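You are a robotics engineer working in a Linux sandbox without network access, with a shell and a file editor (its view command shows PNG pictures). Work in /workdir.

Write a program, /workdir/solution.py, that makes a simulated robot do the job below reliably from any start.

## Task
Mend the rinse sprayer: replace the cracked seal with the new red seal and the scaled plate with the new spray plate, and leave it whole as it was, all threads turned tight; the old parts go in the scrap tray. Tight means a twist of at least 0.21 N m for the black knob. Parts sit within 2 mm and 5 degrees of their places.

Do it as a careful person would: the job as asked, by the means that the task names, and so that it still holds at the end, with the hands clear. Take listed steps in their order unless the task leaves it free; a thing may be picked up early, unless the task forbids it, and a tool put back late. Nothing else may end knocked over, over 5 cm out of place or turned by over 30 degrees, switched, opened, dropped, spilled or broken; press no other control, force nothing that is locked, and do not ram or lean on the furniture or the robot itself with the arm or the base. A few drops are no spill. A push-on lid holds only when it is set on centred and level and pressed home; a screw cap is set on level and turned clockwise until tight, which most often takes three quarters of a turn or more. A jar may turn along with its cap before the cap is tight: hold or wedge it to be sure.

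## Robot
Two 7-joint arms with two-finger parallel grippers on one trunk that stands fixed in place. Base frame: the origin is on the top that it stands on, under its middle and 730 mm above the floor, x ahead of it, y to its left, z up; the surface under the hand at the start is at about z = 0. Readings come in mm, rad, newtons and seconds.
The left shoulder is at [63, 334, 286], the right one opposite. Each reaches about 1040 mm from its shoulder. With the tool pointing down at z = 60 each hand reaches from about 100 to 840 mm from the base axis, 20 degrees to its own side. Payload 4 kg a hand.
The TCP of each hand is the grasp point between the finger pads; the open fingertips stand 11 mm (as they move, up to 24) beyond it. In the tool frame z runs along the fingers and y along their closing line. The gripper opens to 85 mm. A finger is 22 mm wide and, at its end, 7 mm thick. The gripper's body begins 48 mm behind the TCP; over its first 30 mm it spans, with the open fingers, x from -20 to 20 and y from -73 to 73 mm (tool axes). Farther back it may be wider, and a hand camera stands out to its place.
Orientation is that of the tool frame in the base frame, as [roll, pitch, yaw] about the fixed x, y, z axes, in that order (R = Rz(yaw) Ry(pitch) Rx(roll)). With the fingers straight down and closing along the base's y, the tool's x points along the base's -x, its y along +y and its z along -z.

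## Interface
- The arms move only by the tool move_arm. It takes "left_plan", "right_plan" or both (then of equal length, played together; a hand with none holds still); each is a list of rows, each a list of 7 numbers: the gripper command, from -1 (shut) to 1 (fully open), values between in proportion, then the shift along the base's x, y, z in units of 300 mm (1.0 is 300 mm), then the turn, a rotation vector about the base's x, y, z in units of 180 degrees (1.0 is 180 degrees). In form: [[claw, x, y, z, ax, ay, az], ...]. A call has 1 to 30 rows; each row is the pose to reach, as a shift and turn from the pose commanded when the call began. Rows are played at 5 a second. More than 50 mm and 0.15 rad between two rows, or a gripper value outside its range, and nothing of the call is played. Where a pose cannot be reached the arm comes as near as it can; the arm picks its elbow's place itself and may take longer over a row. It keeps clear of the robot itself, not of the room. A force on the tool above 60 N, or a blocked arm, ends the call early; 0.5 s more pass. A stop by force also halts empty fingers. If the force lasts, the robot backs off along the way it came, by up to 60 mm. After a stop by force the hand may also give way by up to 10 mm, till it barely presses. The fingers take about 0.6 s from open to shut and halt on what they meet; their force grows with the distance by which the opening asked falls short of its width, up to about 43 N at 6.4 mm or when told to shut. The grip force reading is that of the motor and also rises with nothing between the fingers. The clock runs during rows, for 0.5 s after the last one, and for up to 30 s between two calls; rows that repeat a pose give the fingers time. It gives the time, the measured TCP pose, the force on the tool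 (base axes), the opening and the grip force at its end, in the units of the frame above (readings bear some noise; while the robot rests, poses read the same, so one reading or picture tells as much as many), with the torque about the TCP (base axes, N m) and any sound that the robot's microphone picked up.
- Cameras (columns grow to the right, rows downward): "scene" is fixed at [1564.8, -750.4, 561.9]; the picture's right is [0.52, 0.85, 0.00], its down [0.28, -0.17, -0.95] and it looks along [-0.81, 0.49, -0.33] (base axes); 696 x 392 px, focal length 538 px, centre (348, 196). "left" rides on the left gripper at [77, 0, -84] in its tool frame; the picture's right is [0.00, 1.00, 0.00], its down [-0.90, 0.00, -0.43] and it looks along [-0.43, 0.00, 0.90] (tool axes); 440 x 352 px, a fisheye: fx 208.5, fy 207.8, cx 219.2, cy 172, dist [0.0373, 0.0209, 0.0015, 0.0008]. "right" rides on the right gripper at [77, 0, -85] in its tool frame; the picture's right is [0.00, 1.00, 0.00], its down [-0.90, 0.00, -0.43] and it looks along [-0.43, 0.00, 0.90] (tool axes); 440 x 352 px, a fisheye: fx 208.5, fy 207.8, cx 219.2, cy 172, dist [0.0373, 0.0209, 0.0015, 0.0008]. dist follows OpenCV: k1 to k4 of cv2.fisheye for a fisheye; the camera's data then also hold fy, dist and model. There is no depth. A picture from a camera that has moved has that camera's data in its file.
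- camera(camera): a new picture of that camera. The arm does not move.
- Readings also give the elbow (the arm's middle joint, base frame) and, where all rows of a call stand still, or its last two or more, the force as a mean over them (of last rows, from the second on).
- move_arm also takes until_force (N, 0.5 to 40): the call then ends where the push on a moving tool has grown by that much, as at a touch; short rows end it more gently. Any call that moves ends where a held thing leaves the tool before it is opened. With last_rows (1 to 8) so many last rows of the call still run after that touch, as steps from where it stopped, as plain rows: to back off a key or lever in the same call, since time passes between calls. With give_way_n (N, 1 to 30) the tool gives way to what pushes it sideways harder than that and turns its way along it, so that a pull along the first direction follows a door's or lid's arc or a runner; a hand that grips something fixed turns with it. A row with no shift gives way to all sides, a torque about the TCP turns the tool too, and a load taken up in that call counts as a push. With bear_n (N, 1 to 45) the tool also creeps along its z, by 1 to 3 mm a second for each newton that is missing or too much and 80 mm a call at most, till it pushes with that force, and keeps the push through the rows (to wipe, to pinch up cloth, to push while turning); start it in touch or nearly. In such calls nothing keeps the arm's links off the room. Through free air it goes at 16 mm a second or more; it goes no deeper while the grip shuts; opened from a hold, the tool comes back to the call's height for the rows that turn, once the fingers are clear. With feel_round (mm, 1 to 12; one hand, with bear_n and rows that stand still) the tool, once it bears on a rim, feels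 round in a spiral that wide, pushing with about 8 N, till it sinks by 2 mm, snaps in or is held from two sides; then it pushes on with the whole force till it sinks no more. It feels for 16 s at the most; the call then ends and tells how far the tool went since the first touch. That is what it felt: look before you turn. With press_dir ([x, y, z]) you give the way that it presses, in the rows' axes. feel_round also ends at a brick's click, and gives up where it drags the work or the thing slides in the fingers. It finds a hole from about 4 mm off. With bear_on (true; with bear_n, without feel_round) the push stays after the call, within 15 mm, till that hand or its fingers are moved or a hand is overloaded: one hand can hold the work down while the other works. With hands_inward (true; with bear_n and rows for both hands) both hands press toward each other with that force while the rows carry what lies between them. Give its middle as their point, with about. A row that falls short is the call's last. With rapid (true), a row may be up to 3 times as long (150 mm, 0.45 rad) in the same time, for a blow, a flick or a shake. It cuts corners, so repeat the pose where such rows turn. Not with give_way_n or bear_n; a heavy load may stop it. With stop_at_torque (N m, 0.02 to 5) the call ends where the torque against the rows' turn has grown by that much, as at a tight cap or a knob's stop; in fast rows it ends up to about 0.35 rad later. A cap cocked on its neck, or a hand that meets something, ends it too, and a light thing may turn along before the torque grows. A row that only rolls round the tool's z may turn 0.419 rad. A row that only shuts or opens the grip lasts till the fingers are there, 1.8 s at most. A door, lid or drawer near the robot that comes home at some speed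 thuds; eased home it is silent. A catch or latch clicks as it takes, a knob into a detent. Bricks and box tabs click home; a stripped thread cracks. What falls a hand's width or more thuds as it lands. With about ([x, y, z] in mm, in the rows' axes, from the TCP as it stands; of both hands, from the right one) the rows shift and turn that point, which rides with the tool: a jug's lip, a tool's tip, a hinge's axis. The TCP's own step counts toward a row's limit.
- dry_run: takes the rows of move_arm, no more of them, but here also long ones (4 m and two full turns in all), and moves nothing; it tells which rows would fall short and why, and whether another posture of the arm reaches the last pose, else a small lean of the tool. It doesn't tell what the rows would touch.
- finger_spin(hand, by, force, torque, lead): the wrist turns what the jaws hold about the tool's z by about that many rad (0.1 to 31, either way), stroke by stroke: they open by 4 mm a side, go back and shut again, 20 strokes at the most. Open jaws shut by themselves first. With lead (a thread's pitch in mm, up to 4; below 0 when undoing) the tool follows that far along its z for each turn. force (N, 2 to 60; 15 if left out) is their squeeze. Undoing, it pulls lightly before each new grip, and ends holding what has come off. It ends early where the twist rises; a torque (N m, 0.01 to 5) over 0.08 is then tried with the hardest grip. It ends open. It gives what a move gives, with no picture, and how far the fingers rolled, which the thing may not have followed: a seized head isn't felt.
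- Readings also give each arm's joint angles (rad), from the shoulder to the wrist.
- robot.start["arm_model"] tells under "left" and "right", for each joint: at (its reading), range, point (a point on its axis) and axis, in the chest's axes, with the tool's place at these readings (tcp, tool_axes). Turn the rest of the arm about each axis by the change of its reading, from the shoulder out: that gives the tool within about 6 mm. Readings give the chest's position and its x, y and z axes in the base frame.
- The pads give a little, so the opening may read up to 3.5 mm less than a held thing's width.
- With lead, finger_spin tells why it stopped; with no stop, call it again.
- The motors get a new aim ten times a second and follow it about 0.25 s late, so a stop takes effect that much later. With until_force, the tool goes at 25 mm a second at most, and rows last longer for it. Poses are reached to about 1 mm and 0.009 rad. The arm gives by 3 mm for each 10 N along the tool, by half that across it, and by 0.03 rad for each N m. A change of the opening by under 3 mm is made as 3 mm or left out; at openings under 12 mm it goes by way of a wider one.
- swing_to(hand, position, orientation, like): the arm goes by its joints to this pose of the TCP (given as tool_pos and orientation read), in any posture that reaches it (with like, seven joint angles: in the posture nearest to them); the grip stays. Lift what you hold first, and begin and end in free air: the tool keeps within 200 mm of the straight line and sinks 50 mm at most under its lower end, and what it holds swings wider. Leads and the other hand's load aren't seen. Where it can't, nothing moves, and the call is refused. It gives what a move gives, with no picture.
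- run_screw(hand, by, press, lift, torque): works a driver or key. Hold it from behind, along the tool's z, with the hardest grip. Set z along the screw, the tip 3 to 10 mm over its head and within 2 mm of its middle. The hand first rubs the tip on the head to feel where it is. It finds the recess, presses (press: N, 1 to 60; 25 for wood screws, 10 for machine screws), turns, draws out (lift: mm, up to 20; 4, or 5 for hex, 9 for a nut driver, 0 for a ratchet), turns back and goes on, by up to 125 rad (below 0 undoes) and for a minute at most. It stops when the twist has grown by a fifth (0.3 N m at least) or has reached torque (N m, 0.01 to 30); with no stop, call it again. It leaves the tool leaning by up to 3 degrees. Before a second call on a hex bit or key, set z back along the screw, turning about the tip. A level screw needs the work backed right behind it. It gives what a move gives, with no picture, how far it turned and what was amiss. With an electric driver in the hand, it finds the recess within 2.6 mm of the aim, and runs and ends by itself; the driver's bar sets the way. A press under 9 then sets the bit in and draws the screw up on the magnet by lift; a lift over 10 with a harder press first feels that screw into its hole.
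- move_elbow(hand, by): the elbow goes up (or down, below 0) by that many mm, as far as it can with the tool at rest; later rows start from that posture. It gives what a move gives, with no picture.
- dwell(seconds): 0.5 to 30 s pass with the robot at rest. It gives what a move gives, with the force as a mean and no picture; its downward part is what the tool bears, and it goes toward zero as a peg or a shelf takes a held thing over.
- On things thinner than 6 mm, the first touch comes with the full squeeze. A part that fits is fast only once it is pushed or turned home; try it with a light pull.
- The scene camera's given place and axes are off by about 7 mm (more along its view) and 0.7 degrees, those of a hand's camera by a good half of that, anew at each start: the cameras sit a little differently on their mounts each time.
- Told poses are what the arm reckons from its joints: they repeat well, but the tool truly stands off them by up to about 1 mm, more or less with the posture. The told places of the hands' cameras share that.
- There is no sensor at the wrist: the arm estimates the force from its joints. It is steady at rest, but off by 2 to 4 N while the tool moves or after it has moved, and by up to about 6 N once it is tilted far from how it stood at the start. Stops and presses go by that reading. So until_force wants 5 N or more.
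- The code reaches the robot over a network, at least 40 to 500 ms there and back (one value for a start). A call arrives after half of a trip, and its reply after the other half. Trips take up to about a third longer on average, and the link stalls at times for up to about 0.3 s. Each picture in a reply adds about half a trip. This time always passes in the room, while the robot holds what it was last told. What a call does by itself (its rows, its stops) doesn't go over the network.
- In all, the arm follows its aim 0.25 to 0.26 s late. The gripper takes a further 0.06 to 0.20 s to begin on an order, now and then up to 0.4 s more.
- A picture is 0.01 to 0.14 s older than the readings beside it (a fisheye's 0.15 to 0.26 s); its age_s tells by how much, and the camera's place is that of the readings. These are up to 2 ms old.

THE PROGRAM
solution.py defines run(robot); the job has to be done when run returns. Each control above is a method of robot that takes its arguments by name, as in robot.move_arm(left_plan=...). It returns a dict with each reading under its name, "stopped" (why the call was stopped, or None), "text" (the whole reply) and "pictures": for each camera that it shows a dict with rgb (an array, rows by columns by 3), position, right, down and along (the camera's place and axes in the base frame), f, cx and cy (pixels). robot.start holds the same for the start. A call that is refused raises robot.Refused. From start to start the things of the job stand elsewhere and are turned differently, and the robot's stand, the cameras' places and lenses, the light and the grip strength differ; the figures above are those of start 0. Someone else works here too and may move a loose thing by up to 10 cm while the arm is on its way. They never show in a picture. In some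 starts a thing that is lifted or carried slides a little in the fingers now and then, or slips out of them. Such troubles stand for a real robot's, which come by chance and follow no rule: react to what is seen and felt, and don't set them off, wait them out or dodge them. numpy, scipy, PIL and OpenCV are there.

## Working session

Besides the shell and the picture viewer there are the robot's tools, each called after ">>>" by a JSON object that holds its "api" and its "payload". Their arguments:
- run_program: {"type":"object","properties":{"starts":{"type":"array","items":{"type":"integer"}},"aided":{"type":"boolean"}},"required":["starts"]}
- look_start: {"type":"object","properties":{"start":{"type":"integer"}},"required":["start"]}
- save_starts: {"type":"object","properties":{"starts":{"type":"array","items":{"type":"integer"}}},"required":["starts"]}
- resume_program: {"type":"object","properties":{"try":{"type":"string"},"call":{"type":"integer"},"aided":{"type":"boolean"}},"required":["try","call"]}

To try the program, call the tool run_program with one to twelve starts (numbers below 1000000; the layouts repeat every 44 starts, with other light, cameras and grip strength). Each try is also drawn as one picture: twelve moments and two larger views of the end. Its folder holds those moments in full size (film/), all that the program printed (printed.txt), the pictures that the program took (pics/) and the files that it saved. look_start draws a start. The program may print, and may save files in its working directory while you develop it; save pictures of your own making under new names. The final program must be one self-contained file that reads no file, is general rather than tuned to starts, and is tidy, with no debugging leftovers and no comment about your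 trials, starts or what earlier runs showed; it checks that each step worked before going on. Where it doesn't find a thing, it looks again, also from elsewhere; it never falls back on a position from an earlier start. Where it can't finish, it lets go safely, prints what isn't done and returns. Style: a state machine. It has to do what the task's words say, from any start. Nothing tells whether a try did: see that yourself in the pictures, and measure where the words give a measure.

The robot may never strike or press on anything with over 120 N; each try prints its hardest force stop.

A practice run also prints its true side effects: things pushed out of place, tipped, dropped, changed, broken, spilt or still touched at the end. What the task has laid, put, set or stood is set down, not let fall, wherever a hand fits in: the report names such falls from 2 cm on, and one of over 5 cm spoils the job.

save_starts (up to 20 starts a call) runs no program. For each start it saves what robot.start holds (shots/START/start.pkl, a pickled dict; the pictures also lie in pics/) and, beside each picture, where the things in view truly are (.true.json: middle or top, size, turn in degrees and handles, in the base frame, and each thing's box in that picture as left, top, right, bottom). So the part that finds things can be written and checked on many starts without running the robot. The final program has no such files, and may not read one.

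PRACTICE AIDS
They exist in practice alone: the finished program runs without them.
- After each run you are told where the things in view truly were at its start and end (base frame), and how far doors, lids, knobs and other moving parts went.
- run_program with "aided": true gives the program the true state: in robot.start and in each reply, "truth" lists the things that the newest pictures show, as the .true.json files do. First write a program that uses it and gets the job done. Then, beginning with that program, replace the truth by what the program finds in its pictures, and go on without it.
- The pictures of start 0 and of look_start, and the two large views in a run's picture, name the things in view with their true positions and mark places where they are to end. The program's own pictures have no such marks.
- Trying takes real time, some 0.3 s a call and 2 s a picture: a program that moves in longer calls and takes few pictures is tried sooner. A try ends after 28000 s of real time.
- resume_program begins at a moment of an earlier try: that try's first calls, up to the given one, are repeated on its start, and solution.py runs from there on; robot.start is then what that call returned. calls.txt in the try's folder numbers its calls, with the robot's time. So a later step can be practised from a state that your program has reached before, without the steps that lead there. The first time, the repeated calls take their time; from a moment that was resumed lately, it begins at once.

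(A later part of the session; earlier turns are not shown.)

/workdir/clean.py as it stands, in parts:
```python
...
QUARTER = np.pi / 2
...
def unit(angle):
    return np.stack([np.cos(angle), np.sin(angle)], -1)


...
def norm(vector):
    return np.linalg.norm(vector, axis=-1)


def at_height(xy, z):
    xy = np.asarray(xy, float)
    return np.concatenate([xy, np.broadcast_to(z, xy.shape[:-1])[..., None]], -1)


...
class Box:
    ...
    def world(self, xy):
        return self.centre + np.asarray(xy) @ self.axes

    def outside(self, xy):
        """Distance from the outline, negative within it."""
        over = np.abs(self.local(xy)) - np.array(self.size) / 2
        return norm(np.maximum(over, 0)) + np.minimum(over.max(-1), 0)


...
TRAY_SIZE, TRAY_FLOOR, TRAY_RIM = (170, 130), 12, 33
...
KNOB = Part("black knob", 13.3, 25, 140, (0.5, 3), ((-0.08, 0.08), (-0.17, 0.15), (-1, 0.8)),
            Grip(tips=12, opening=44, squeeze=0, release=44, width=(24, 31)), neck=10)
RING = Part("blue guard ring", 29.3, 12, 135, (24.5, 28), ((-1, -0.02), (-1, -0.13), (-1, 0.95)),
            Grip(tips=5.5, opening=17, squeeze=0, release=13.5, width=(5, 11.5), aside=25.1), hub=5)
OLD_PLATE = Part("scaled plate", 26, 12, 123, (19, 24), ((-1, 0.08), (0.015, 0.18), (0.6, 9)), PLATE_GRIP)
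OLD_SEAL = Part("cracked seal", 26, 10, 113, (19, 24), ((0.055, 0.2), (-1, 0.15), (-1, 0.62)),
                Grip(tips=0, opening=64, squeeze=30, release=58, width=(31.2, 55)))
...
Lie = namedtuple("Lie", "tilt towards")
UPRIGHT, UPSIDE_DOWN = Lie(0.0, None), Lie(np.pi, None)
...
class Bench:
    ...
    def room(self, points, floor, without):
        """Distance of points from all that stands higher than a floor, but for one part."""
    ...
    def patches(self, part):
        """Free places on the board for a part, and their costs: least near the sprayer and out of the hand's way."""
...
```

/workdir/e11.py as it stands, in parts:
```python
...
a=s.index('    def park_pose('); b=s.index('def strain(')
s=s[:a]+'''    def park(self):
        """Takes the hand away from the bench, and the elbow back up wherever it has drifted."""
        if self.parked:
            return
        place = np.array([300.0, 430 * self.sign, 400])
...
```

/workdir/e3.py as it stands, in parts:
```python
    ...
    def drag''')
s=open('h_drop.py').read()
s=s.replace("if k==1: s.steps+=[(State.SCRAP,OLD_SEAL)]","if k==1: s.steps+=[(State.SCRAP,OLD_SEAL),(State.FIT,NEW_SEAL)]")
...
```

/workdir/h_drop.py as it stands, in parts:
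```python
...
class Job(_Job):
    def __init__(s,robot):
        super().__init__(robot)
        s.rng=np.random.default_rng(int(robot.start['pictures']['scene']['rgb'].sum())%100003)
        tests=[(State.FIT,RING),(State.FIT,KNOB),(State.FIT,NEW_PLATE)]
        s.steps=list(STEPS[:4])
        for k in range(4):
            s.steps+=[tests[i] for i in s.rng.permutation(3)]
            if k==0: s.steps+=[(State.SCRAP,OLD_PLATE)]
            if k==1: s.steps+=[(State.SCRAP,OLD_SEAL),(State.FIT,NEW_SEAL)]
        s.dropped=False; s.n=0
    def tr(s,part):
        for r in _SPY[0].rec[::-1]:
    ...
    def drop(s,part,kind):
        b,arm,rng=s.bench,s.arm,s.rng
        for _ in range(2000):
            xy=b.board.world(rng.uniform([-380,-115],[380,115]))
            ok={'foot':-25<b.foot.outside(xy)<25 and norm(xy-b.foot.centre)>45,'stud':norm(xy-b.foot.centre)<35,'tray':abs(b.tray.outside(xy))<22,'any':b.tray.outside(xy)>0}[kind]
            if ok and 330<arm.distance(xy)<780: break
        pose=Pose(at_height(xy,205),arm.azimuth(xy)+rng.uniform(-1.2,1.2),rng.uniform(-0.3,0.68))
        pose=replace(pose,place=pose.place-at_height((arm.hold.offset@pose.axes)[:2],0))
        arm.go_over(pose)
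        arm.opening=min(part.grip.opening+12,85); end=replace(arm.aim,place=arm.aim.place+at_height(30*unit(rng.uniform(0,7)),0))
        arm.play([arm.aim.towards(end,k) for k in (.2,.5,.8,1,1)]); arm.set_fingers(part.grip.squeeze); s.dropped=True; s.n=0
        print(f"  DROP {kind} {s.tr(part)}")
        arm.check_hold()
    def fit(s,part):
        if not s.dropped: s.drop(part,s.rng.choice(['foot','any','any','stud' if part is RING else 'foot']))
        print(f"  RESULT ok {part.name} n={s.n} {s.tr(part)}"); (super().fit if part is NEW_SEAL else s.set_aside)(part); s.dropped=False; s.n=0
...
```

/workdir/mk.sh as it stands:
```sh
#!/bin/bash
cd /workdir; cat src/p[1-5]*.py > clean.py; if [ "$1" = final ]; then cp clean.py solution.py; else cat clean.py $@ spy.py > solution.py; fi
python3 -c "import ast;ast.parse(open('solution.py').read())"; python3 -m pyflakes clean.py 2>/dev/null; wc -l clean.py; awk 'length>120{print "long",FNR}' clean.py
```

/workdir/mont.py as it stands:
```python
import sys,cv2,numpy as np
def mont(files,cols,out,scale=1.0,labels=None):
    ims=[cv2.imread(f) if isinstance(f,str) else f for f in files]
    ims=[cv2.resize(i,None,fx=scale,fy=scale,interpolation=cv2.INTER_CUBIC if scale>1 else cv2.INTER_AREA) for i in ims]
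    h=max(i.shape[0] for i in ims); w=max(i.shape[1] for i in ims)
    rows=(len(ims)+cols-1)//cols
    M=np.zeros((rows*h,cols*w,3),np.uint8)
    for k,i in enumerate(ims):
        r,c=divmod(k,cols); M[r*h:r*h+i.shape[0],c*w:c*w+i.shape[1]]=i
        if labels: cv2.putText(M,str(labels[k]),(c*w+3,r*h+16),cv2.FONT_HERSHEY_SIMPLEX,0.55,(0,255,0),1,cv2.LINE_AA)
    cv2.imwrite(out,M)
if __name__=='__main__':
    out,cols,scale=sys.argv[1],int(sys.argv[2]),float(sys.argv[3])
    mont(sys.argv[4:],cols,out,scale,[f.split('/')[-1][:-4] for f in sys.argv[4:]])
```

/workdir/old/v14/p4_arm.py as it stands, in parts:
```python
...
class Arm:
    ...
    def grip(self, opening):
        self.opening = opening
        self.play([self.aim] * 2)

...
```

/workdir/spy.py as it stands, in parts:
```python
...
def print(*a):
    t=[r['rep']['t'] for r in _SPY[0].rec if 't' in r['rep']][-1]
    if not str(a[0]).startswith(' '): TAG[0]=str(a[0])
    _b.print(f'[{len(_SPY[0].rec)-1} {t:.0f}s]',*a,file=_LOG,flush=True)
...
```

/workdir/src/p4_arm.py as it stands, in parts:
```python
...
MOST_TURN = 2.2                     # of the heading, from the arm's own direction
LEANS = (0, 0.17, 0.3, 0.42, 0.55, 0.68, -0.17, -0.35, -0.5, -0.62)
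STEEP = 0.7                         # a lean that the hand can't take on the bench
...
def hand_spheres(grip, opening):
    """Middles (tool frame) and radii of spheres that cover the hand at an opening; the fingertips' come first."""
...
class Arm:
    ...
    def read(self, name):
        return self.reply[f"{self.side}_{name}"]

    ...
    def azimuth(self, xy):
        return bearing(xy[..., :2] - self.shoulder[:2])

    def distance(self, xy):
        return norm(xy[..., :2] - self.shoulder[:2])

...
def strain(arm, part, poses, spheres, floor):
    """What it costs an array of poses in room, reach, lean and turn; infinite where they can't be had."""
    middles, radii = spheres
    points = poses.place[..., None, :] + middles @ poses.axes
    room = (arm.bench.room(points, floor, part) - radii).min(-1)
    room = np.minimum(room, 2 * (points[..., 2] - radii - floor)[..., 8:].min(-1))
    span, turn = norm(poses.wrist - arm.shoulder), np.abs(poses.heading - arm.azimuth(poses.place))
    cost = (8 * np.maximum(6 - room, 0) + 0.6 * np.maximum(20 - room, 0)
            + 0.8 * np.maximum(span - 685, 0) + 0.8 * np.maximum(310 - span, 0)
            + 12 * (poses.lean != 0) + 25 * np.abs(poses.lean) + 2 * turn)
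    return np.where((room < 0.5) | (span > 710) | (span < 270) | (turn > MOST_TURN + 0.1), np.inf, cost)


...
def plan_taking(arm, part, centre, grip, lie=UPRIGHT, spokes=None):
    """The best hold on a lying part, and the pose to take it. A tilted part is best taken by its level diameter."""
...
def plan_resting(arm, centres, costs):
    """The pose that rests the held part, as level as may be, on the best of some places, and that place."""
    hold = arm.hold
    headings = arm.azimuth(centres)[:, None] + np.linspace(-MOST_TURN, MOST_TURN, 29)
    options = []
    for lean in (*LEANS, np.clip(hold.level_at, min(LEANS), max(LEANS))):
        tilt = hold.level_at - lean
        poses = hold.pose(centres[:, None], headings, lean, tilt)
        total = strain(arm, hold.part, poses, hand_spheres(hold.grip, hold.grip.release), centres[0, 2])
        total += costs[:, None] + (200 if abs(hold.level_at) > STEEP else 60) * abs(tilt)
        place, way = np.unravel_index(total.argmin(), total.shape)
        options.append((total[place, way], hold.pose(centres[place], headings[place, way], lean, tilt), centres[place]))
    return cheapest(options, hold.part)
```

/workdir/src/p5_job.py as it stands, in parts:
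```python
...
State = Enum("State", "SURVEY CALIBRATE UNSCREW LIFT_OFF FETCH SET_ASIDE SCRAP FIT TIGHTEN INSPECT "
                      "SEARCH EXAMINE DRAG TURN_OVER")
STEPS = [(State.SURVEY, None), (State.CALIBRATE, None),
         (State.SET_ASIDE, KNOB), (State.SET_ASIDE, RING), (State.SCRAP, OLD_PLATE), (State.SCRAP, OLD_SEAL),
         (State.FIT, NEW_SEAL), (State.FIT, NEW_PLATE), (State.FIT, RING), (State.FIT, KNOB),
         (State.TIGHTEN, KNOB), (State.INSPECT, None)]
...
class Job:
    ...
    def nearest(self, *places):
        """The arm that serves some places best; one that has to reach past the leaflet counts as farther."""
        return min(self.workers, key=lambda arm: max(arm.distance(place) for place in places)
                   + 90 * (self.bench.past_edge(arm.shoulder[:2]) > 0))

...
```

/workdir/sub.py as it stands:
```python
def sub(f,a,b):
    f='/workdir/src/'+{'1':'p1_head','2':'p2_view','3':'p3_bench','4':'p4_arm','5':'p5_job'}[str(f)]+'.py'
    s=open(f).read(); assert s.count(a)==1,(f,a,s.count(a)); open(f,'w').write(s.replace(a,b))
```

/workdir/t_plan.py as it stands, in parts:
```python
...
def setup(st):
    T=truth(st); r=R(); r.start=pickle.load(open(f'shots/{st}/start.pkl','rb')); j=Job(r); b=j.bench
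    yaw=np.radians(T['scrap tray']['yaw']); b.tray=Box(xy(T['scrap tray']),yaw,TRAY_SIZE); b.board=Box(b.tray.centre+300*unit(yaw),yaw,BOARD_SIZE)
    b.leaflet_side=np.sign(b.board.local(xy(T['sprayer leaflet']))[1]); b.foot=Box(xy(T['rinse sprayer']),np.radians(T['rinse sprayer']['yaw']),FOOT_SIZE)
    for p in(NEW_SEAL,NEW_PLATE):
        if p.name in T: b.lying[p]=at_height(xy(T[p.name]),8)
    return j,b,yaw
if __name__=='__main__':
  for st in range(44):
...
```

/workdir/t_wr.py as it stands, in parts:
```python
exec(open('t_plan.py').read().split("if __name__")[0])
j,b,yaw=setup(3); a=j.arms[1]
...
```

```bash
cd /workdir; python3 - <<'E'
from sub import sub
sub(4,'''    span, turn = norm(poses.wrist - arm.shoulder), np.abs(poses.heading - arm.azimuth(poses.place))
''','''    tips = points[..., :4, :]
    astride_tray = (np.ptp(np.sign(arm.bench.tray.outside(tips[..., :2])), -1) > 0) & (tips[..., 0, 2] < TRAY_RIM + 6)
    span, turn = norm(poses.wrist - arm.shoulder), np.abs(poses.heading - arm.azimuth(poses.place))
''')
sub(4,'''    return np.where((room < 0.5) | (span > 710) | (span < 270) | (turn > MOST_TURN + 0.1), np.inf, cost)
''','''    return np.where((room < 0.5) | astride_tray | (span > 710) | (span < 270) | (turn > MOST_TURN + 0.1), np.inf, cost)
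''')
sub(4,'''    hold = arm.hold
    headings = arm.azimuth(centres)[:, None] + np.linspace(-MOST_TURN, MOST_TURN, 29)
    options = []
    for lean in (*LEANS, np.clip(hold.level_at, min(LEANS), max(LEANS))):
        tilt = hold.level_at - lean
        poses = hold.pose(centres[:, None], headings, lean, tilt)
        total = strain(arm, hold.part, poses, hand_spheres(hold.grip, hold.grip.release), centres[0, 2])
        total += costs[:, None] + (200 if abs(hold.level_at) > STEEP else 60) * abs(tilt)
        place, way''','''    hold, steep = arm.hold, abs(arm.hold.level_at) > STEEP
    headings = arm.azimuth(centres)[:, None] + np.linspace(-MOST_TURN, MOST_TURN, 29)
    strains = partial(strain, arm, hold.part, spheres=hand_spheres(hold.grip, hold.grip.release), floor=centres[0, 2])
    costs = costs[:, None]
    if steep:  # it may have to be taken once more, with the opposite lean
        again = hold.pose(centres[:, None], headings, min(LEANS) if hold.level_at > 0 else max(LEANS))
        costs = costs + np.minimum(strains(again), 100)
    options = []
    for lean in (*LEANS, np.clip(hold.level_at, min(LEANS), max(LEANS))):
        tilt = hold.level_at - lean
        total = costs + strains(hold.pose(centres[:, None], headings, lean, tilt)) + (200 if steep else 60) * abs(tilt)
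        place, way''')
E
./mk.sh final; python3 t_plan.py | head -50; cat > t_kn.py <<'E'
exec(open('t_plan.py').read().split("if __name__")[0])
rng=np.random.default_rng(0)
res=[]
for st in range(0,44,2):
  for k in range(4):
    j,b,yaw=setup(st)
    while 1:
        p=b.board.world(rng.uniform([-400,-150],[400,150]))
        if b.tray.outside(p)>20 and b.foot.outside(p)>20 and b.room(at_height(p,8),8,KNOB)>20: break
    lie=Lie(QUARTER,rng.uniform(-3,3)) if k else UPSIDE_DOWN
    o=[]
    for n in range(6):
        b.lying[KNOB]=c=at_height(p,8); a=j.arm=j.nearest(c)
        try: h,pose=plan_taking(a,KNOB,c,KNOB.grip,lie)
        except Trouble as t: o.append('X'); break
        a.hold=h; del b.lying[KNOB]
        places,costs=b.patches(KNOB); costs+=0.01*a.distance(places)+np.maximum(np.abs(a.distance(places)-475)-165,0)
        near=norm(places-places[costs.argmin()])<130
        pose,c=plan_resting(a,at_height(places[near],8),costs[near]); tilt=h.level_at-pose.lean; a.hold=None
        o.append(f"{h.taken_at:.2f}>{float(pose.lean):.2f}:{np.degrees(tilt):.0f}")
        if abs(tilt)<0.36: break
        lie=Lie(QUARTER,pose.heading+(0 if tilt>0 else np.pi)); p=c[:2]+12*unit(lie.towards)
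    res.append(len(o))
    if len(o)>1+(k==0) or 'X' in o: print(st,k,*o)
print(np.bincount(res))
E
python3 t_kn.py
```

```text
1477 clean.py
0 0 kn:r497/181/t0.0/l0.0 ri:r434/168/t0.3/l0.0 pl:r304/27/t0.9/l0.0 se:r242/42/t0.0/l-0.17 red:r824/t0.0/l0.55 2.4s
1 -180 kn:l390/184/t0.0/l0.0 ri:l628/119/t-0.2/l0.0 pl:l802/46/t-0.3/l0.42 se:l857/19/t0.0/l0.55 2.6s
2 90 kn:l580/148/t0.0/l0.0 ri:l639/176/t0.0/l0.0 pl:r465/27/t0.0/l0.0 se:r442/42/t-1.3/l0.0 2.9s
3 45 kn:r486/176/t0.0/l0.0 ri:r470/153/t0.0/l0.0 pl:r315/27/t-1.4/l0.0 se:r366/42/t0.5/l0.0 red:r780/t0.0/l0.3 blu:r470/t2.1/l0.0 2.7s
4 45 kn:r487/173/t0.0/l0.0 ri:r629/131/t0.0/l0.0 pl:r332/38/t-0.9/l0.0 se:r306/31/t-1.6/l0.0 red:r780/t0.0/l0.3 2.8s
5 90 kn:r622/149/t0.0/l0.0 ri:r579/183/t0.0/l0.0 pl:r465/27/t0.0/l0.0 se:r442/42/t-1.3/l0.0 2.7s
6 -180 kn:l479/141/t0.0/l0.0 ri:l353/272/t0.0/l0.0 pl:l802/46/t-0.3/l0.42 se:l857/19/t0.0/l0.55 2.7s
7 90 kn:r360/166/t0.0/l0.0 ri:r520/200/t0.0/l0.0 pl:r458/27/t0.0/l0.0 se:r436/42/t1.3/l0.0 2.5s
8 90 kn:r407/119/t-0.6/l0.0 ri:r578/173/t0.0/l0.0 pl:r461/27/t-0.2/l0.0 se:r442/42/t-1.4/l0.0 2.4s
9 90 kn:l333/173/t0.0/l0.0 ri:l481/180/t0.0/l0.0 pl:r476/27/t-0.3/l0.0 se:r467/42/t1.6/l0.0 2.4s
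10 -180 kn:l598/143/t0.0/l0.0 ri:l318/224/t0.3/l0.0 pl:l802/46/t-0.3/l0.42 se:l857/19/t0.0/l0.55 2.6s
11 90 kn:r635/141/t0.0/l0.0 ri:r638/243/t0.0/l0.0 pl:r465/27/t0.0/l0.0 se:r442/42/t-1.3/l0.0 2.4s
12 90 kn:l340/171/t0.0/l0.0 ri:l613/185/t0.0/l0.0 pl:r463/27/t-0.2/l0.0 se:r448/42/t-1.4/l0.0 2.3s
13 -180 kn:l543/120/t-0.3/l0.0 ri:l318/270/t0.2/l0.0 pl:l835/46/t-0.3/l0.55 se:l890/19/t0.0/l0.68 2.4s
14 -180 kn:l449/179/t0.0/l0.0 ri:l312/302/t0.2/l0.0 pl:l812/46/t-0.2/l0.42 se:l860/17/t0.2/l0.55 2.5s
15 0 kn:r401/151/t0.0/l0.0 ri:r616/168/t0.0/l0.0 pl:r306/30/t0.8/l0.0 se:r244/36/t0.0/l-0.17 spr:r729/t0.0/l0.17 2.5s
16 180 kn:l480/154/t0.2/l0.0 ri:l361/260/t0.0/l0.0 pl:l796/46/t-0.3/l0.42 se:l851/19/t0.0/l0.55 2.5s
17 -180 kn:l445/177/t0.0/l0.0 ri:l315/310/t0.2/l0.0 pl:l820/49/t0.0/l0.42 se:l882/13/t-0.2/l0.68 2.7s
18 89 kn:r518/156/t0.0/l0.0 ri:r636/210/t0.0/l0.0 pl:r455/27/t0.0/l0.0 se:r433/42/t1.3/l0.0 2.4s
19 89 kn:l472/149/t0.0/l0.0 ri:l555/178/t0.0/l0.0 pl:r456/27/t0.0/l0.0 se:r436/42/t-1.4/l0.0 2.4s
20 90 kn:l406/155/t0.0/l0.0 ri:l491/222/t0.0/l0.0 pl:r465/27/t0.0/l0.0 se:r442/42/t-1.3/l0.0 2.5s
21 90 kn:l571/148/t0.0/l0.0 ri:l635/140/t0.0/l0.0 pl:r468/27/t-0.2/l0.0 se:r455/42/t0.9/l0.0 2.4s
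22 90 kn:l486/141/t0.0/l0.0 ri:l488/172/t0.0/l0.0 pl:r465/27/t0.0/l0.0 se:r442/42/t-1.3/l0.0 2.4s
23 90 kn:r357/148/t0.0/l0.0 ri:r449/172/t0.0/l0.0 pl:r466/27/t0.0/l0.0 se:r446/42/t1.4/l0.0 2.4s
24 0 kn:r550/136/t0.0/l0.0 ri:r431/174/t0.0/l0.0 pl:r305/27/t0.9/l0.0 se:r340/42/t-0.2/l0.0 red:r768/t0.0/l0.3 spr:r712/t0.0/l0.17 2.3s
25 90 kn:l350/187/t0.0/l0.0 ri:l559/184/t0.0/l0.0 pl:r461/27/t0.0/l0.0 se:r440/42/t-1.4/l0.0 2.2s
26 90 kn:r557/137/t0.0/l0.0 ri:r571/177/t0.0/l0.0 pl:r465/27/t0.0/l0.0 se:r442/42/t-1.3/l0.0 2.4s
27 180 kn:l557/146/t0.0/l0.0 ri:l407/173/t0.0/l0.0 pl:l802/46/t-0.3/l0.42 se:l857/19/t0.0/l0.55 blu:l407/t1.4/l0.0 2.6s
28 89 kn:r369/165/t0.0/l0.0 ri:r542/173/t0.0/l0.0 pl:r455/27/t0.0/l0.0 se:r424/42/t-1.1/l0.0 2.3s
29 45 kn:l586/138/t0.0/l0.0 ri:l581/247/t0.0/l0.0 pl:r311/27/t-1.4/l0.0 se:r291/31/t-1.6/l0.0 2.3s
30 -180 kn:l532/169/t0.0/l0.0 ri:l387/179/t0.0/l0.0 pl:l802/46/t-0.3/l0.42 se:l857/19/t0.0/l0.55 red:l260/t0.0/l-0.17 2.4s
31 90 kn:l371/167/t0.0/l0.0 ri:l614/149/t0.0/l0.0 pl:r455/27/t0.0/l0.0 se:r434/42/t-1.4/l0.0 2.3s
32 45 kn:r631/135/t0.0/l0.0 ri:r476/140/t0.2/l0.0 pl:r316/27/t-1.4/l0.0 se:r296/31/t-1.6/l0.0 2.3s
33 0 kn:r578/138/t0.0/l0.0 ri:r457/186/t0.0/l0.0 pl:r307/27/t0.9/l0.0 se:r342/42/t-0.2/l0.0 red:r709/t0.0/l0.17 2.4s
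34 90 kn:r599/124/t0.0/l0.0 ri:r637/159/t0.0/l0.0 pl:r465/27/t0.0/l0.0 se:r442/42/t-1.3/l0.0 2.3s
35 90 kn:r501/140/t0.0/l0.0 ri:r604/193/t0.0/l0.0 pl:r465/27/t0.0/l0.0 se:r442/42/t-1.3/l0.0 2.4s
36 -180 kn:l385/158/t0.0/l0.0 ri:l612/155/t0.0/l0.0 pl:l802/46/t-0.3/l0.42 se:l857/19/t0.0/l0.55 2.5s
37 45 kn:r468/181/t0.0/l0.0 ri:r454/165/t0.0/l0.0 pl:r321/27/t-1.4/l0.0 se:r300/31/t-1.6/l0.0 blu:r454/t-1.0/l0.0 2.3s
38 180 kn:l415/174/t0.0/l0.0 ri:l635/173/t0.0/l0.0 pl:l802/46/t-0.3/l0.42 se:l857/19/t0.0/l0.55 2.4s
39 0 kn:r599/148/t0.0/l0.0 ri:r465/124/t0.0/l0.0 pl:r304/27/t0.9/l0.0 se:r242/42/t0.0/l-0.17 red:r800/t0.0/l0.42 2.2s
40 90 kn:l467/153/t0.0/l0.0 ri:l484/176/t0.0/l0.0 pl:r481/27/t-0.2/l0.0 se:r471/42/t0.9/l0.0 2.3s
41 91 kn:r565/178/t0.0/l0.0 ri:r630/172/t0.0/l0.0 pl:r461/27/t0.0/l0.0 se:r434/42/t-1.3/l0.0 2.4s
42 180 kn:l629/147/t0.0/l0.0 ri:l415/205/t0.0/l0.0 pl:l802/46/t-0.3/l0.42 se:l857/19/t0.0/l0.55 2.8s
43 -180 kn:l501/186/t0.0/l0.0 ri:l394/261/t0.0/l0.0 pl:l812/46/t-0.2/l0.42 se:l860/17/t0.2/l0.55 2.8s
0 1 0.42>-0.62:-30 0.68>-0.62:-16
0 2 0.00>-0.62:-54 0.68>-0.62:-16
0 3 0.42>-0.62:-30 0.68>-0.62:-16
2 2 0.42>-0.62:-30 0.68>-0.62:-16
4 1 0.17>0.68:61 -0.62>0.68:16
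6 1 0.55>-0.62:-23 0.68>-0.62:-16
6 3 -0.17>-0.62:-64 0.68>-0.62:-16
8 3 0.00>-0.62:-54 0.68>-0.62:-16
10 3 0.17>-0.62:-45 0.68>-0.62:-16
20 2 0.00>-0.62:-54 0.68>-0.62:-16
22 1 0.42>-0.62:-30 0.68>-0.62:-16
24 3 0.30>0.68:68 -0.62>0.68:16
26 1 -0.35>0.68:31 -0.62>0.68:16
28 2 0.55>-0.62:-23 0.68>-0.62:-16
28 3 0.55>-0.62:-23 0.68>-0.62:-16
30 2 -0.17>-0.62:-64 0.68>-0.62:-16
30 3 0.55>-0.62:-23 0.68>-0.62:-16
32 1 -0.17>0.68:41 -0.62>0.68:16
32 2 0.17>-0.50:-52 0.30>-0.62:-37 0.68>-0.62:-16
32 3 -0.35>0.68:31 -0.62>0.68:16
34 1 0.42>-0.62:-30 0.68>-0.62:-16
38 2 0.30>-0.62:-37 0.68>-0.62:-16
40 3 -0.35>0.68:31 -0.62>0.68:16
42 2 0.42>-0.62:-30 0.68>-0.62:-16
[ 0 42 45  1]
```

```bash
cd /workdir; python3 - <<'E'
s=open('h_drop.py').read()
a=s.index("        tests=["); b=s.index("        s.dropped=False; s.n=0\n    def tr")
s=s[:a]+'''        s.steps=list(STEPS[:4])+[(State.SCRAP,OLD_PLATE),(State.FIT,KNOB),(State.FIT,OLD_PLATE),(State.SCRAP,OLD_PLATE),(State.SCRAP,OLD_SEAL),(State.FIT,KNOB),(State.FIT,OLD_SEAL),(State.SCRAP,OLD_SEAL),(State.FIT,KNOB),(State.FIT,OLD_PLATE)]
'''+s[b:]
s=s.replace("s.rng.choice(['foot','any','any','stud' if part is RING else 'foot'])","'tray' if part is not KNOB else s.rng.choice(['any','tray'])")
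s=s.replace("abs(b.tray.outside(xy))<22","-24<b.tray.outside(xy)<8")
open('h_tray.py','w').write(s)
E
./mk.sh h_tray.py
```

```text
1477 clean.py
```

>>> {"api": "run_program", "payload": {"starts": [176,178,180,183,190,191,195,199], "aided": true}}

```text
start 176: the program ran to its end; ended at 1445 s after 660 calls; force stops 0; side effects: none; picture: runs/030_start176/film.png
truly, at the start (base frame, mm): rinse sprayer middle [655.0, -242.0, 85.0], turned -11.0 degrees; red seal middle [854.0, -109.0, 13.0], turned 71.0 degrees; spray plate middle [688.0, -120.0, 14.0], turned -89.0 degrees; blue guard ring middle [655.0, -242.0, 141.0], turned -11.0 degrees; black knob middle [655.0, -242.0, 152.0], turned -11.0 degrees; cracked seal middle [655.0, -242.0, 118.0], turned -11.0 degrees; scaled plate middle [655.0, -242.0, 129.0], turned -11.0 degrees; scrap tray top [310.0, -200.0, 12.0], turned 0.0 degrees; sprayer leaflet middle [576.0, 146.0, 133.0], turned 16.0 degrees; yellow prep board middle [610.0, -200.0, 4.0], turned 0.0 degrees; scrap tray middle [310.0, -200.0, 21.0], turned 0.0 degrees
truly, at the end (base frame, mm): rinse sprayer middle [655.0, -242.0, 85.0], turned -11.0 degrees; red seal middle [854.0, -109.0, 13.0], turned 71.0 degrees; spray plate middle [688.0, -120.0, 14.0], turned -89.0 degrees; blue guard ring middle [479.0, -296.0, 14.0], turned -40.0 degrees; black knob middle [505.0, -165.0, 21.0], turned 43.0 degrees; cracked seal middle [340.0, -246.0, 37.0], turned 35.0 degrees; scaled plate middle [527.0, -104.0, 14.0], turned -128.0 degrees; scrap tray top [307.0, -202.0, 12.0], turned -1.0 degrees; scrap tray middle [307.0, -202.0, 21.0], turned -1.0 degrees; yellow prep board middle [610.0, -200.0, 4.0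], turned 0.0 degrees; sprayer leaflet middle [576.0, 146.0, 133.0], turned 16.0 degrees
[649 1427s]   RESULT ok scaled plate n=7 [524, -103, 187] tilt 0

start 178: the program ran to its end; ended at 1480 s after 708 calls; force stops 0; side effects: spray knob is still touched; spray plate old was dropped, not set down; picture: runs/030_start178/film.png
truly, at the start (base frame, mm): rinse sprayer middle [426.0, 36.0, 85.0], turned 103.0 degrees; red seal middle [586.0, 273.0, 13.0], turned 63.0 degrees; spray plate middle [424.0, 169.0, 14.0], turned 100.0 degrees; blue guard ring middle [426.0, 36.0, 141.0], turned 103.0 degrees; black knob middle [426.0, 36.0, 152.0], turned 103.0 degrees; cracked seal middle [426.0, 36.0, 118.0], turned 103.0 degrees; scaled plate middle [426.0, 36.0, 129.0], turned 103.0 degrees; scrap tray top [500.0, -290.0, 12.0], turned 90.0 degrees; scrap tray middle [500.0, -290.0, 21.0], turned 90.0 degrees; sprayer leaflet middle [177.0, -16.0, 133.0], turned 91.0 degrees; yellow prep board middle [500.0, 10.0, 4.0], turned 90.0 degrees
truly, at the end (base frame, mm): rinse sprayer middle [426.0, 36.0, 85.0], turned 104.0 degrees; red seal middle [586.0, 273.0, 13.0], turned 63.0 degrees; spray plate middle [424.0, 169.0, 14.0], turned 100.0 degrees; blue guard ring middle [577.0, -41.0, 14.0], turned 99.0 degrees; black knob middle [550.0, 77.0, 182.0], turned -43.0 degrees; cracked seal middle [525.0, -305.0, 17.0], turned -82.0 degrees; scaled plate middle [-152.0, -406.0, 26.0], turned -15.0 degrees; scrap tray top [500.0, -292.0, 12.0], turned 90.0 degrees; yellow prep board middle [500.0, 10.0, 4.0], turned 90.0 degrees; sprayer leaflet middle [177.0, -16.0, 133.0], turned 91.0 degrees; scrap tray middle [500.0, -292.0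, 21.0], turned 90.0 degrees
[708 1480s]  ABORT time

start 180: the program ran to its end; ended at 1451 s after 500 calls; force stops 0; side effects: spray seal old was dropped, not set down; picture: runs/030_start180/film.png
truly, at the start (base frame, mm): rinse sprayer middle [515.0, 58.0, 85.0], turned 23.0 degrees; red seal middle [724.0, 80.0, 13.0], turned 101.0 degrees; spray plate middle [638.0, 201.0, 14.0], turned 71.0 degrees; blue guard ring middle [515.0, 58.0, 141.0], turned 23.0 degrees; black knob middle [515.0, 58.0, 152.0], turned 23.0 degrees; cracked seal middle [515.0, 58.0, 118.0], turned 23.0 degrees; scaled plate middle [515.0, 58.0, 129.0], turned 23.0 degrees; scrap tray top [283.0, -129.0, 12.0], turned 45.0 degrees; sprayer leaflet middle [325.0, 342.0, 133.0], turned 48.0 degrees; scrap tray middle [283.0, -129.0, 21.0], turned 45.0 degrees
truly, at the end (base frame, mm): rinse sprayer middle [515.0, 58.0, 85.0], turned 23.0 degrees; red seal middle [724.0, 80.0, 13.0], turned 101.0 degrees; spray plate middle [638.0, 201.0, 14.0], turned 71.0 degrees; blue guard ring middle [451.0, 170.0, 14.0], turned 5.0 degrees; black knob middle [342.0, -91.0, 25.0], turned 14.0 degrees; cracked seal middle [323.0, -91.0, 37.0], turned 79.0 degrees; scaled plate middle [287.0, -91.0, 18.0], turned 134.0 degrees; scrap tray top [283.0, -129.0, 12.0], turned 45.0 degrees; scrap tray middle [283.0, -129.0, 21.0], turned 45.0 degrees; sprayer leaflet middle [325.0, 342.0, 133.0], turned 48.0 degrees; yellow prep board middle [496.0, 82.0, 4.0], turned 45.0 degrees; spoon box middle [306.0, -186.0, -204.0], turned 47.0 degrees; brown carton left bottom flap middle [428.0, -32.0, -213.0], turned to 0.0 degrees (shut 90.0, open 0.0)
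truly, parts that move: brown carton back bottom flap turns from 90 (shut) to 0 (open) degrees: 0 at the start, 0 to 0 on the way, 0 at the end; brown carton front bottom flap turns from 90 (shut) to 0 (open) degrees: 0 at the start, 0 to 0 on the way, 0 at the end; brown carton left bottom flap turns from 90 (shut) to 0 (open) degrees: 0 at the start, 0 to 0 on the way, 0 at the end; brown carton right bottom flap turns from 90 (shut) to 0 (open) degrees: -0 at the start, -0 to -0 on the way, -0 at the end
[500 1450s]  ABORT too many troubles

start 183: the program ran to its end; ended at 1456 s after 629 calls; force stops 0; side effects: none; picture: runs/030_start183/film.png
truly, at the start (base frame, mm): rinse sprayer middle [443.0, -41.0, 85.0], turned 62.0 degrees; red seal middle [586.0, -69.0, 13.0], turned -115.0 degrees; spray plate middle [439.0, 112.0, 14.0], turned -48.0 degrees; blue guard ring middle [443.0, -41.0, 141.0], turned 62.0 degrees; black knob middle [443.0, -41.0, 152.0], turned 62.0 degrees; cracked seal middle [443.0, -41.0, 118.0], turned 62.0 degrees; scaled plate middle [443.0, -41.0, 129.0], turned 62.0 degrees; scrap tray top [492.0, -380.0, 12.0], turned 90.0 degrees; sprayer leaflet middle [180.0, -22.0, 133.0], turned 90.0 degrees; scrap tray middle [492.0, -380.0, 21.0], turned 90.0 degrees; yellow prep board middle [494.0, -80.0, 4.0], turned 90.0 degrees
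truly, at the end (base frame, mm): rinse sprayer middle [443.0, -41.0, 85.0], turned 62.0 degrees; red seal middle [586.0, -69.0, 13.0], turned -115.0 degrees; spray plate middle [439.0, 112.0, 14.0], turned -48.0 degrees; blue guard ring middle [544.0, -174.0, 14.0], turned 64.0 degrees; black knob middle [545.0, 90.0, 21.0], turned -13.0 degrees; cracked seal middle [494.0, -324.0, 17.0], turned 169.0 degrees; scaled plate middle [514.0, -392.0, 18.0], turned 90.0 degrees; scrap tray top [491.0, -379.0, 12.0], turned 85.0 degrees; scrap tray middle [491.0, -379.0, 21.0], turned 85.0 degrees; yellow prep board middle [494.0, -80.0, 4.0], turned 90.0 degrees
[629 1456s]  ABORT time

start 190: the program ran to its end; ended at 1466 s after 786 calls; force stops 0; side effects: none; picture: runs/030_start190/film.png
truly, at the start (base frame, mm): rinse sprayer middle [656.0, 187.0, 85.0], turned 154.0 degrees; red seal middle [407.0, 78.0, 13.0], turned -175.0 degrees; spray plate middle [483.0, 270.0, 14.0], turned -78.0 degrees; blue guard ring middle [656.0, 187.0, 141.0], turned 154.0 degrees; black knob middle [656.0, 187.0, 152.0], turned 154.0 degrees; cracked seal middle [656.0, 187.0, 118.0], turned 154.0 degrees; scaled plate middle [656.0, 187.0, 129.0], turned 154.0 degrees; scrap tray top [898.0, 190.0, 12.0], turned -180.0 degrees; sprayer leaflet middle [579.0, -130.0, 133.0], turned 175.0 degrees
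truly, at the end (base frame, mm): rinse sprayer middle [656.0, 187.0, 85.0], turned 154.0 degrees; red seal middle [407.0, 78.0, 13.0], turned -175.0 degrees; spray plate middle [483.0, 270.0, 14.0], turned -78.0 degrees; blue guard ring middle [363.0, 234.0, 14.0], turned 128.0 degrees; black knob middle [577.0, 305.0, 31.0], turned -145.0 degrees; cracked seal middle [657.0, 187.0, 118.0], turned 155.0 degrees; scaled plate middle [582.0, 267.0, 38.0], turned -20.0 degrees; scrap tray top [613.0, 249.0, 82.0], turned 168.0 degrees; scrap tray middle [606.0, 250.0, 87.0], turned 168.0 degrees; yellow prep board middle [598.0, 189.0, 4.0], turned -180.0 degrees
truly, parts that move: brown carton left bottom flap turns from 90 (shut) to 0 (open) degrees: 0 at the start, 0 to 0 on the way, 0 at the end; brown carton left wall turns from 90 (shut) to 0 (open) degrees: 2 at the start, 2 to 2 on the way, 2 at the end
[786 1466s]  ABORT too many troubles

start 191: the program ran to its end; ended at 1467 s after 622 calls; force stops 0; side effects: spray seal old is still touched; picture: runs/030_start191/film.png
truly, at the start (base frame, mm): rinse sprayer middle [554.0, -174.0, 85.0], turned -42.0 degrees; red seal middle [699.0, -96.0, 13.0], turned 78.0 degrees; spray plate middle [789.0, -320.0, 14.0], turned 102.0 degrees; blue guard ring middle [554.0, -174.0, 141.0], turned -42.0 degrees; black knob middle [554.0, -174.0, 152.0], turned -42.0 degrees; cracked seal middle [554.0, -174.0, 118.0], turned -42.0 degrees; scaled plate middle [554.0, -174.0, 129.0], turned -42.0 degrees; scrap tray top [303.0, -195.0, 12.0], turned 0.0 degrees; sprayer leaflet middle [662.0, 122.0, 133.0], turned -2.0 degrees; scrap tray middle [303.0, -195.0, 21.0], turned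 0.0 degrees; yellow prep board middle [603.0, -196.0, 4.0], turned 0.0 degrees
truly, at the end (base frame, mm): rinse sprayer middle [554.0, -174.0, 85.0], turned -42.0 degrees; red seal middle [699.0, -96.0, 13.0], turned 78.0 degrees; spray plate middle [789.0, -320.0, 14.0], turned 102.0 degrees; blue guard ring middle [672.0, -289.0, 14.0], turned -40.0 degrees; black knob middle [471.0, -290.0, 22.0], turned -131.0 degrees; cracked seal middle [274.0, -232.0, 208.0], turned 80.0 degrees; scaled plate middle [315.0, -201.0, 18.0], turned 85.0 degrees; scrap tray top [303.0, -196.0, 12.0], turned 0.0 degrees; scrap tray middle [303.0, -196.0, 21.0], turned 0.0 degrees; yellow prep board middle [603.0, -196.0, 4.0], turned 0.0 degrees; spoon box middle [285.0, -248.0, -204.0], turned 2.0 degrees
truly, parts that move: brown carton left bottom flap turns from 90 (shut) to 0 (open) degrees: 0 at the start, 0 to 0 on the way, 0 at the end; brown carton front bottom flap turns from 90 (shut) to 0 (open) degrees: 0 at the start, 0 to 0 on the way, 0 at the end; brown carton back bottom flap turns from 90 (shut) to 0 (open) degrees: 0 at the start, 0 to 0 on the way, 0 at the end
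[622 1467s]  ABORT time

start 195: the program ran to its end; ended at 1471 s after 639 calls; force stops 0; side effects: spray plate old was dropped, not set down; picture: runs/030_start195/film.png
truly, at the start (base frame, mm): rinse sprayer middle [570.0, 5.0, 85.0], turned 88.0 degrees; red seal middle [608.0, 300.0, 13.0], turned 95.0 degrees; spray plate middle [461.0, 170.0, 14.0], turned -141.0 degrees; blue guard ring middle [570.0, 5.0, 141.0], turned 88.0 degrees; black knob middle [570.0, 5.0, 152.0], turned 88.0 degrees; cracked seal middle [570.0, 5.0, 118.0], turned 88.0 degrees; scaled plate middle [570.0, 5.0, 129.0], turned 88.0 degrees; scrap tray top [490.0, -273.0, 12.0], turned 89.0 degrees; sprayer leaflet middle [181.0, 13.0, 133.0], turned 96.0 degrees; scrap tray middle [490.0, -273.0, 21.0], turned 89.0 degrees; yellow prep board middle [493.0, 27.0, 4.0], turned 89.0 degrees
truly, at the end (base frame, mm): rinse sprayer middle [570.0, 5.0, 85.0], turned 88.0 degrees; red seal middle [608.0, 300.0, 13.0], turned 95.0 degrees; spray plate middle [461.0, 170.0, 14.0], turned -141.0 degrees; blue guard ring middle [422.0, -94.0, 14.0], turned 85.0 degrees; black knob middle [535.0, -236.0, 26.0], turned -11.0 degrees; cracked seal middle [535.0, -239.0, 17.0], turned 120.0 degrees; scaled plate middle [487.0, -260.0, 18.0], turned -94.0 degrees; scrap tray top [503.0, -289.0, 12.0], turned 94.0 degrees; sprayer leaflet middle [181.0, 13.0, 133.0], turned 96.0 degrees; yellow prep board middle [493.0, 27.0, 4.0], turned 89.0 degrees
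truly, parts that move: brown carton back bottom flap turns from 90 (shut) to 0 (open) degrees: 0 at the start, 0 to 0 on the way, 0 at the end; brown carton front bottom flap turns from 90 (shut) to 0 (open) degrees: 0 at the start, 0 to 0 on the way, 0 at the end; brown carton left bottom flap turns from 90 (shut) to 0 (open) degrees: 0 at the start, 0 to 0 on the way, 0 at the end
[639 1471s]  ABORT too many troubles

start 199: the program ran to its end; ended at 1460 s after 581 calls; force stops 0; side effects: spray knob on the floor; spray seal old is still touched; spray plate old was dropped, not set down; picture: runs/030_start199/film.png
truly, at the start (base frame, mm): rinse sprayer middle [531.0, -159.0, 85.0], turned 110.0 degrees; red seal middle [411.0, 100.0, 13.0], turned 164.0 degrees; spray plate middle [495.0, 22.0, 14.0], turned 151.0 degrees; blue guard ring middle [531.0, -159.0, 141.0], turned 110.0 degrees; black knob middle [531.0, -159.0, 152.0], turned 110.0 degrees; cracked seal middle [531.0, -159.0, 118.0], turned 110.0 degrees; scaled plate middle [531.0, -159.0, 129.0], turned 110.0 degrees; scrap tray top [500.0, -390.0, 12.0], turned 90.0 degrees; scrap tray middle [500.0, -390.0, 21.0], turned 90.0 degrees; yellow prep board middle [500.0, -90.0, 4.0], turned 90.0 degrees; sprayer leaflet middle [187.0, 18.0, 133.0], turned 93.0 degrees
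truly, at the end (base frame, mm): rinse sprayer middle [531.0, -159.0, 85.0], turned 110.0 degrees; red seal middle [411.0, 100.0, 13.0], turned 164.0 degrees; spray plate middle [495.0, 22.0, 14.0], turned 151.0 degrees; blue guard ring middle [398.0, -47.0, 14.0], turned 85.0 degrees; black knob middle [1021.0, -1175.0, -717.0], turned 171.0 degrees; cracked seal middle [397.0, -215.0, 186.0], turned 61.0 degrees; scaled plate middle [505.0, -359.0, 18.0], turned -22.0 degrees; scrap tray top [497.0, -391.0, 12.0], turned 91.0 degrees; yellow prep board middle [500.0, -90.0, 4.0], turned 90.0 degrees; scrap tray middle [497.0, -391.0, 21.0], turned 91.0 degrees; sprayer leaflet middle [150.0, 27.0, 133.0], turned 84.0 degrees
[581 1460s]  ABORT time
```

```bash
cd /workdir; python3 dr.py 030 all | cut -c1-330
```

```text
176@74 scal tray [376,-141,39] t0: S E79 F C => ok
176@116 knob tray [403,-64,22] t90: S E121 F A E146 F T => ok
176@190 scal tray [339,-92,14] t180: S E197 F T => ok
176@237 scal tray [279,-229,18] t0: S E244 F C => ok
176@283 crac tray [386,-230,34] t47: S E292 F!NOCLOSE E309 D E326 F!NOCLOSE E343!NOFIT S E359!NOFIT S E379!NOFIT S E399!NOFIT S E421!NOFIT => BAD [345, -243, 37] tilt 90
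176@451 knob tray [351,-174,38] t90: S E466!NOFIT S E478!NOFIT S!NOTFOUND S!NOTFOUND S!NOTFOUND S E542 F!ROOM E550!NOFIT S E564!NOFIT S E576 F!ROOM => BAD [351, -174, 38] tilt 90
176@596 scal tray [400,-212,33] t57: S E603 F A E628 F T => ok
   ok: 
178@91 scal tray [536,-277,18] t180: S E100 F C => ok
178@149 knob tray [499,-233,25] t180: S E156 F A!slip S E187 F A E212 F T => ok
178@254 scal tray [472,-292,18] t0: S E263 F A E284 F T => ok
178@326 scal tray [-163,-400,26] t90: S!NOTFOUND S!NOTFOUND S!NOTFOUND S!NOTFOUND S!NOTFOUND S!NOTFOUND S!NOTFOUND S!NOTFOUND S!NOTFOUND S!NOTFOUND S!NOTFOUND S!NOTFOUND S!NOTFOUND S!NOTFOUND S!NOTFOUND S!NOTFOUND => BAD [-152, -406, 26] tilt 90
178@661 crac tray [506,-236,17] t180: S E672 F C => ok
   ok: (133 NOTBETW)
180@87 scal tray [341,6,14] t180: S E92 F C => ok
180@132 knob tray [357,-107,26] t90: S E146 F!ROOM E154 D E170!NOFIT S E182 F!ROOM E192 D E208 F!ROOM E216 D E232 => BAD [342, -91, 25] tilt 0
180@256 scal tray [373,-122,39] t180: S E261 F A E282 F T => ok
180@329 scal tray [433,-20,14] t180: S E336 F C => ok
180@371 crac tray [404,-168,13] t180: S E378 F C => ok
180@450 crac tray [242,-16,13] t0: S E457 F T => ok
180@497 crac tray [323,-91,37] t20:  ABORT too many troubles => unfinished
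   ok: (412 NOTBETW)
183@90 scal tray [517,-349,18] t0: S E95 F C => ok
183@142 knob any [570,180,21] t180: S E149 F A E176 F A E207 F T => ok
183@253 scal tray [459,-430,18] t0: S E260 F A E281 F T => ok
183@325 scal tray [489,-430,18] t0: S E332 F C => ok
183@367 crac tray [376,-302,13] t180: S E374 F C => ok
183@444 knob any [491,209,21] t180: S E453 F A!slip S E484 F A E511 F T => ok
183@557 crac tray [542,-343,32] t139: S E566 F!NOCLOSE E581 D E596 F!NOCLOSE E613 D  ABORT time => unfinished
   ok: (126 NOTBETW), (413 slip)
190@72 scal tray [854,206,18] t180: S E77 F C => ok
190@124 knob tray [839,237,25] t3: S E131!NOFIT S E155 F A E182!NOFIT S E204!NOFIT S E228!NOFIT S!NOTFOUND S E258!NOFIT S E276!NOFIT => BAD [577, 305, 31] tilt 60
   ok: (298 UNSEEN), (316 NOFIT), (332 NOTFOUND), (346 NOFIT), (362 NOTFOUND), (376 NOFIT), (392 NOTFOUND), (406 NOFIT), (422 NOTFOUND), (436 NOFIT), (452 NOTFOUND), (466 NOFIT), (482 NOTFOUND), (496 NOFIT), (512 NOTFOUND), (526 NOFIT), (542 NOTFOUND), (556 NOFIT), (572 NOTFOUND), (586 NOFIT), (602 NOTFOUND), (616 NOFIT), (638 N
191@73 scal tray [359,-123,33] t54: S E80 F C => ok
191@124 knob tray [453,-126,22] t90: S E129 F A E154 F T => ok
191@218 scal tray [240,-206,29] t28: S E223 F A E246 F T => ok
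191@290 scal tray [291,-93,14] t0: S E297 F C => ok
191@332 crac tray [345,-149,35] t13: S E339 F!NOCLOSE E356 D E372 F C => ok
191@415 knob tray [332,-160,25] t180: S E420 F!NOCLOSE E435 D E450 F!NOCLOSE E467 D E486 F!NOCLOSE E503!NOFIT S E515 F A => BAD [471, -290, 22] tilt 90
   ok: (556 UNSEEN), (568 NOFIT), (586 NOFIT), (604 NOTFOUND)
195@92 scal tray [489,-327,18] t0: S E101 F!slip S E124 F!slip S E150 F C => ok
195@192 knob any [544,215,22] t90: S E197 F A E224 F T => ok
195@322 scal tray [524,-240,18] t0: S E329 F A E350 F T => ok
195@398 scal tray [458,-218,18] t0: S E407 F!ROOM E415 D E429 C => ok
195@449 crac tray [534,-217,33] t41: S E460 F!NOCLOSE E475 D E491!NOFIT S E507 F!ROOM E515 D E530 F!ROOM E538 D E552 => BAD [535, -238, 17] tilt 0
195@576 knob tray [535,-236,26] t90: S!NOTFOUND S!NOTFOUND S!NOTFOUND  ABORT too many troubles => unfinished
   ok: (266 slip)
199@74 scal tray [533,-350,18] t0: S E79 F!MET E92 D E107 C => ok
199@129 knob any [986,-1172,-708] t166: S E134!NOFIT S E148 F!NOCLOSE E167 D E186!NOFIT S E212!NOFIT S!NOTFOUND S E248!NOFIT S!NOTFOUND S E284!NOFIT => BAD [1021, -1175, -717] tilt 180
199@304 scal tray [469,-391,18] t0: S E309 F A E330 F T => ok
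199@382 scal tray [536,-340,28] t24: S E387 F!NOCLOSE E404 D E421 C => ok
199@441 crac tray [444,-329,35] t52: S E448 F!slip S E472 F C => ok
199@514 crac tray [508,-448,17] t0: S E521 F A E542 F T => ok
   ok: (366 NOTBETW)
```

```bash
cd /workdir; python3 rr.py 030_start190 152 182 knob tray | cut -c1-260; python3 rr.py pics 3 030_start190:155,157,159,161,163,171
```

```text
152 move_a l n9 t504 p[434.7,132.8,249.9] F[0.6,0.9,-0.1] w43.9 g0.1  |knob[839,237,25] y-160.0 t3
153 camera |knob[839,237,25] y-160.0 t3
154 move_a l n8 t506 p[630,125,249.9] F[-0.4,-0.1,-1.2] w43.9 g0.0  |knob[839,237,25] y-160.0 t3 |tray[898,190,21] y-180.0 t0
155 camera |knob[839,237,25] y-160.0 t3 |tray[898,190,21] y-180.0 t0
156 move_a l n15 t510 p[672.9,313.5,204.6] F[0.3,-0.1,0.5] w43.9 g0.0  |knob[839,237,25] y-160.0 t3 |tray[898,190,21] y-180.0 t0
157 camera |knob[839,237,25] y-160.0 t3 |tray[898,190,21] y-180.0 t0
158 move_a l n19 t514 p[761.4,376.1,204.7] F[0.3,1,0.2] w43.9 g0.1  |knob[839,237,25] y-160.0 t3 |tray[898,190,21] y-180.0 t0
159 camera |knob[839,237,25] y-160.0 t3 |tray[898,190,21] y-180.0 t0
160 move_a l n3 t516 p[720.2,373.5,205.9] F[1.8,-0.3,0] w43.9 g0.1  |knob[839,237,25] y-160.0 t3 |tray[898,190,21] y-180.0 t0
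161 move_a l n19 t520 p[719.1,291.5,204.8] F[1.3,0.4,-0.1] w43.9 g0.1  |knob[839,237,25] y-160.0 t3 |tray[898,190,21] y-180.0 t0
162 move_a l n6 t522 p[727.6,257.3,205.2] F[0.8,0.7,-0.6] w43.9 g0.0  |knob[839,237,25] y-160.0 t3 |tray[898,190,21] y-180.0 t0
163 camera |knob[839,237,25] y-160.0 t3 |tray[898,190,21] y-180.0 t0
164 move_a l n4 t523 p[723.7,297.3,204.6] F[0.8,0.1,-0.2] w43.9 g0.1  |knob[839,237,25] y-160.0 t3 |tray[898,190,21] y-180.0 t0
165 camera |knob[839,237,25] y-160.0 t3 |tray[898,190,21] y-180.0 t0
166 move_a l n3 t528 p[719.1,298.2,204.6] F[1.1,0.5,-0.9] w43.9 g0.0  |knob[839,237,25] y-160.0 t3 |tray[898,190,21] y-180.0 t0
167 move_a l n19 t532 p[715.1,249.9,204.9] F[1.2,1.5,0.9] w43.9 g0.1  |knob[839,237,25] y-160.0 t3 |tray[898,190,21] y-180.0 t0
168 move_a l n9 t535 p[830,235.3,205.1] F[0.2,0.7,1.1] w43.9 g0.0  |knob[839,237,25] y-160.0 t3 |tray[898,190,21] y-180.0 t0
169 move_a l n6 t536 p[830.1,235.7,84.9] F[0.9,0.9,0.9] w43.9 g0.0  |knob[839,237,25] y-160.0 t3 |tray[898,190,21] y-180.0 t0
170 move_a l n14 until=7 t540 p[830.6,235.1,50.2] F[-0.2,1.1,1.1] w43.9 g0.1  |knob[839,237,25] y-160.0 t3 |tray[898,190,21] y-180.0 t0
171 move_a l n2 t546 p[830.6,235.9,50.1] F[-0.1,0.8,1.1] w30.4 g47.9  |knob[838,235,25] y-156.0 t3 |tray[900,188,21] y-179.0 t0
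172 move_a l n3 t547 p[830.6,235.4,84.8] F[-0.5,1,-2] w30.4 g48.2  |knob[838,235,60] y-155.0 t2 |tray[899,187,53] y-180.0 t1
173 move_a l n9 t549 p[830.8,235.7,230] F[0.2,1.3,-1.8] w29.9 g48.2  |knob[837,235,205] y-152.0 t2 |tray[898,187,195] y-180.0 t5
174 move_a l n9 t552 p[707.4,250.9,229.9] F[0.8,0.5,-1.5] w29.9 g47.4  |knob[697,249,206] y-145.0 t37 |tray[738,201,160] y-179.0 t45
175 move_a l n17 t556 p[410.9,191.8,229.9] F[1.4,-0.8,-2] w29.9 g47.9  |knob[402,194,205] y-171.0 t12 |tray[438,126,188] y158.0 t12
176 move_a l n3 t557 p[410.9,192,230.2] F[1,-0.8,-1.9] w29.9 g47.5  |knob[402,194,206] y-171.0 t12 |tray[438,126,188] y157.0 t12
177 camera |knob[402,194,206] y-171.0 t12 |tray[438,126,188] y157.0 t13
178 move_a l n11 t560 p[569.2,308.4,230.1] F[0.8,1.7,-1.9] w29.9 g47.6  |knob[578,306,205] y-150.0 t28 |tray[634,254,208] y176.0 t9
179 move_a l n9 t562 p[569.1,307.6,79.8] F[-2,1,-0.5] w29.9 g47.3  |knob[581,306,57] y-111.0 t81 |tray[612,255,106] y176.0 t59
180 move_a l n7 until=6 t564 p[568.6,307.6,62.8] F[-3.6,1.5,3.4] w29.9 g47.8  |knob[580,305,40] y-111.0 t80 |tray[609,256,92] y179.0 t60
181 move_a l n20 until=6 t566 p[568.1,307.9,62.4] F[-3.1,1.6,1.8] w29.9 g48.2 row 4 (left hand): the force on the tool changed by as much  |knob[580,305,40] y-112.0 t80 |tray[609,256,92] y179.0 t60
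182 move_a l n2 t567 p[570,307.9,62.2] F[-1,0.7,0.4] w43.9 g0.5  |knob[577,306,31] y-143.0 t59 |tray[606,251,87] y169.0 t59
```

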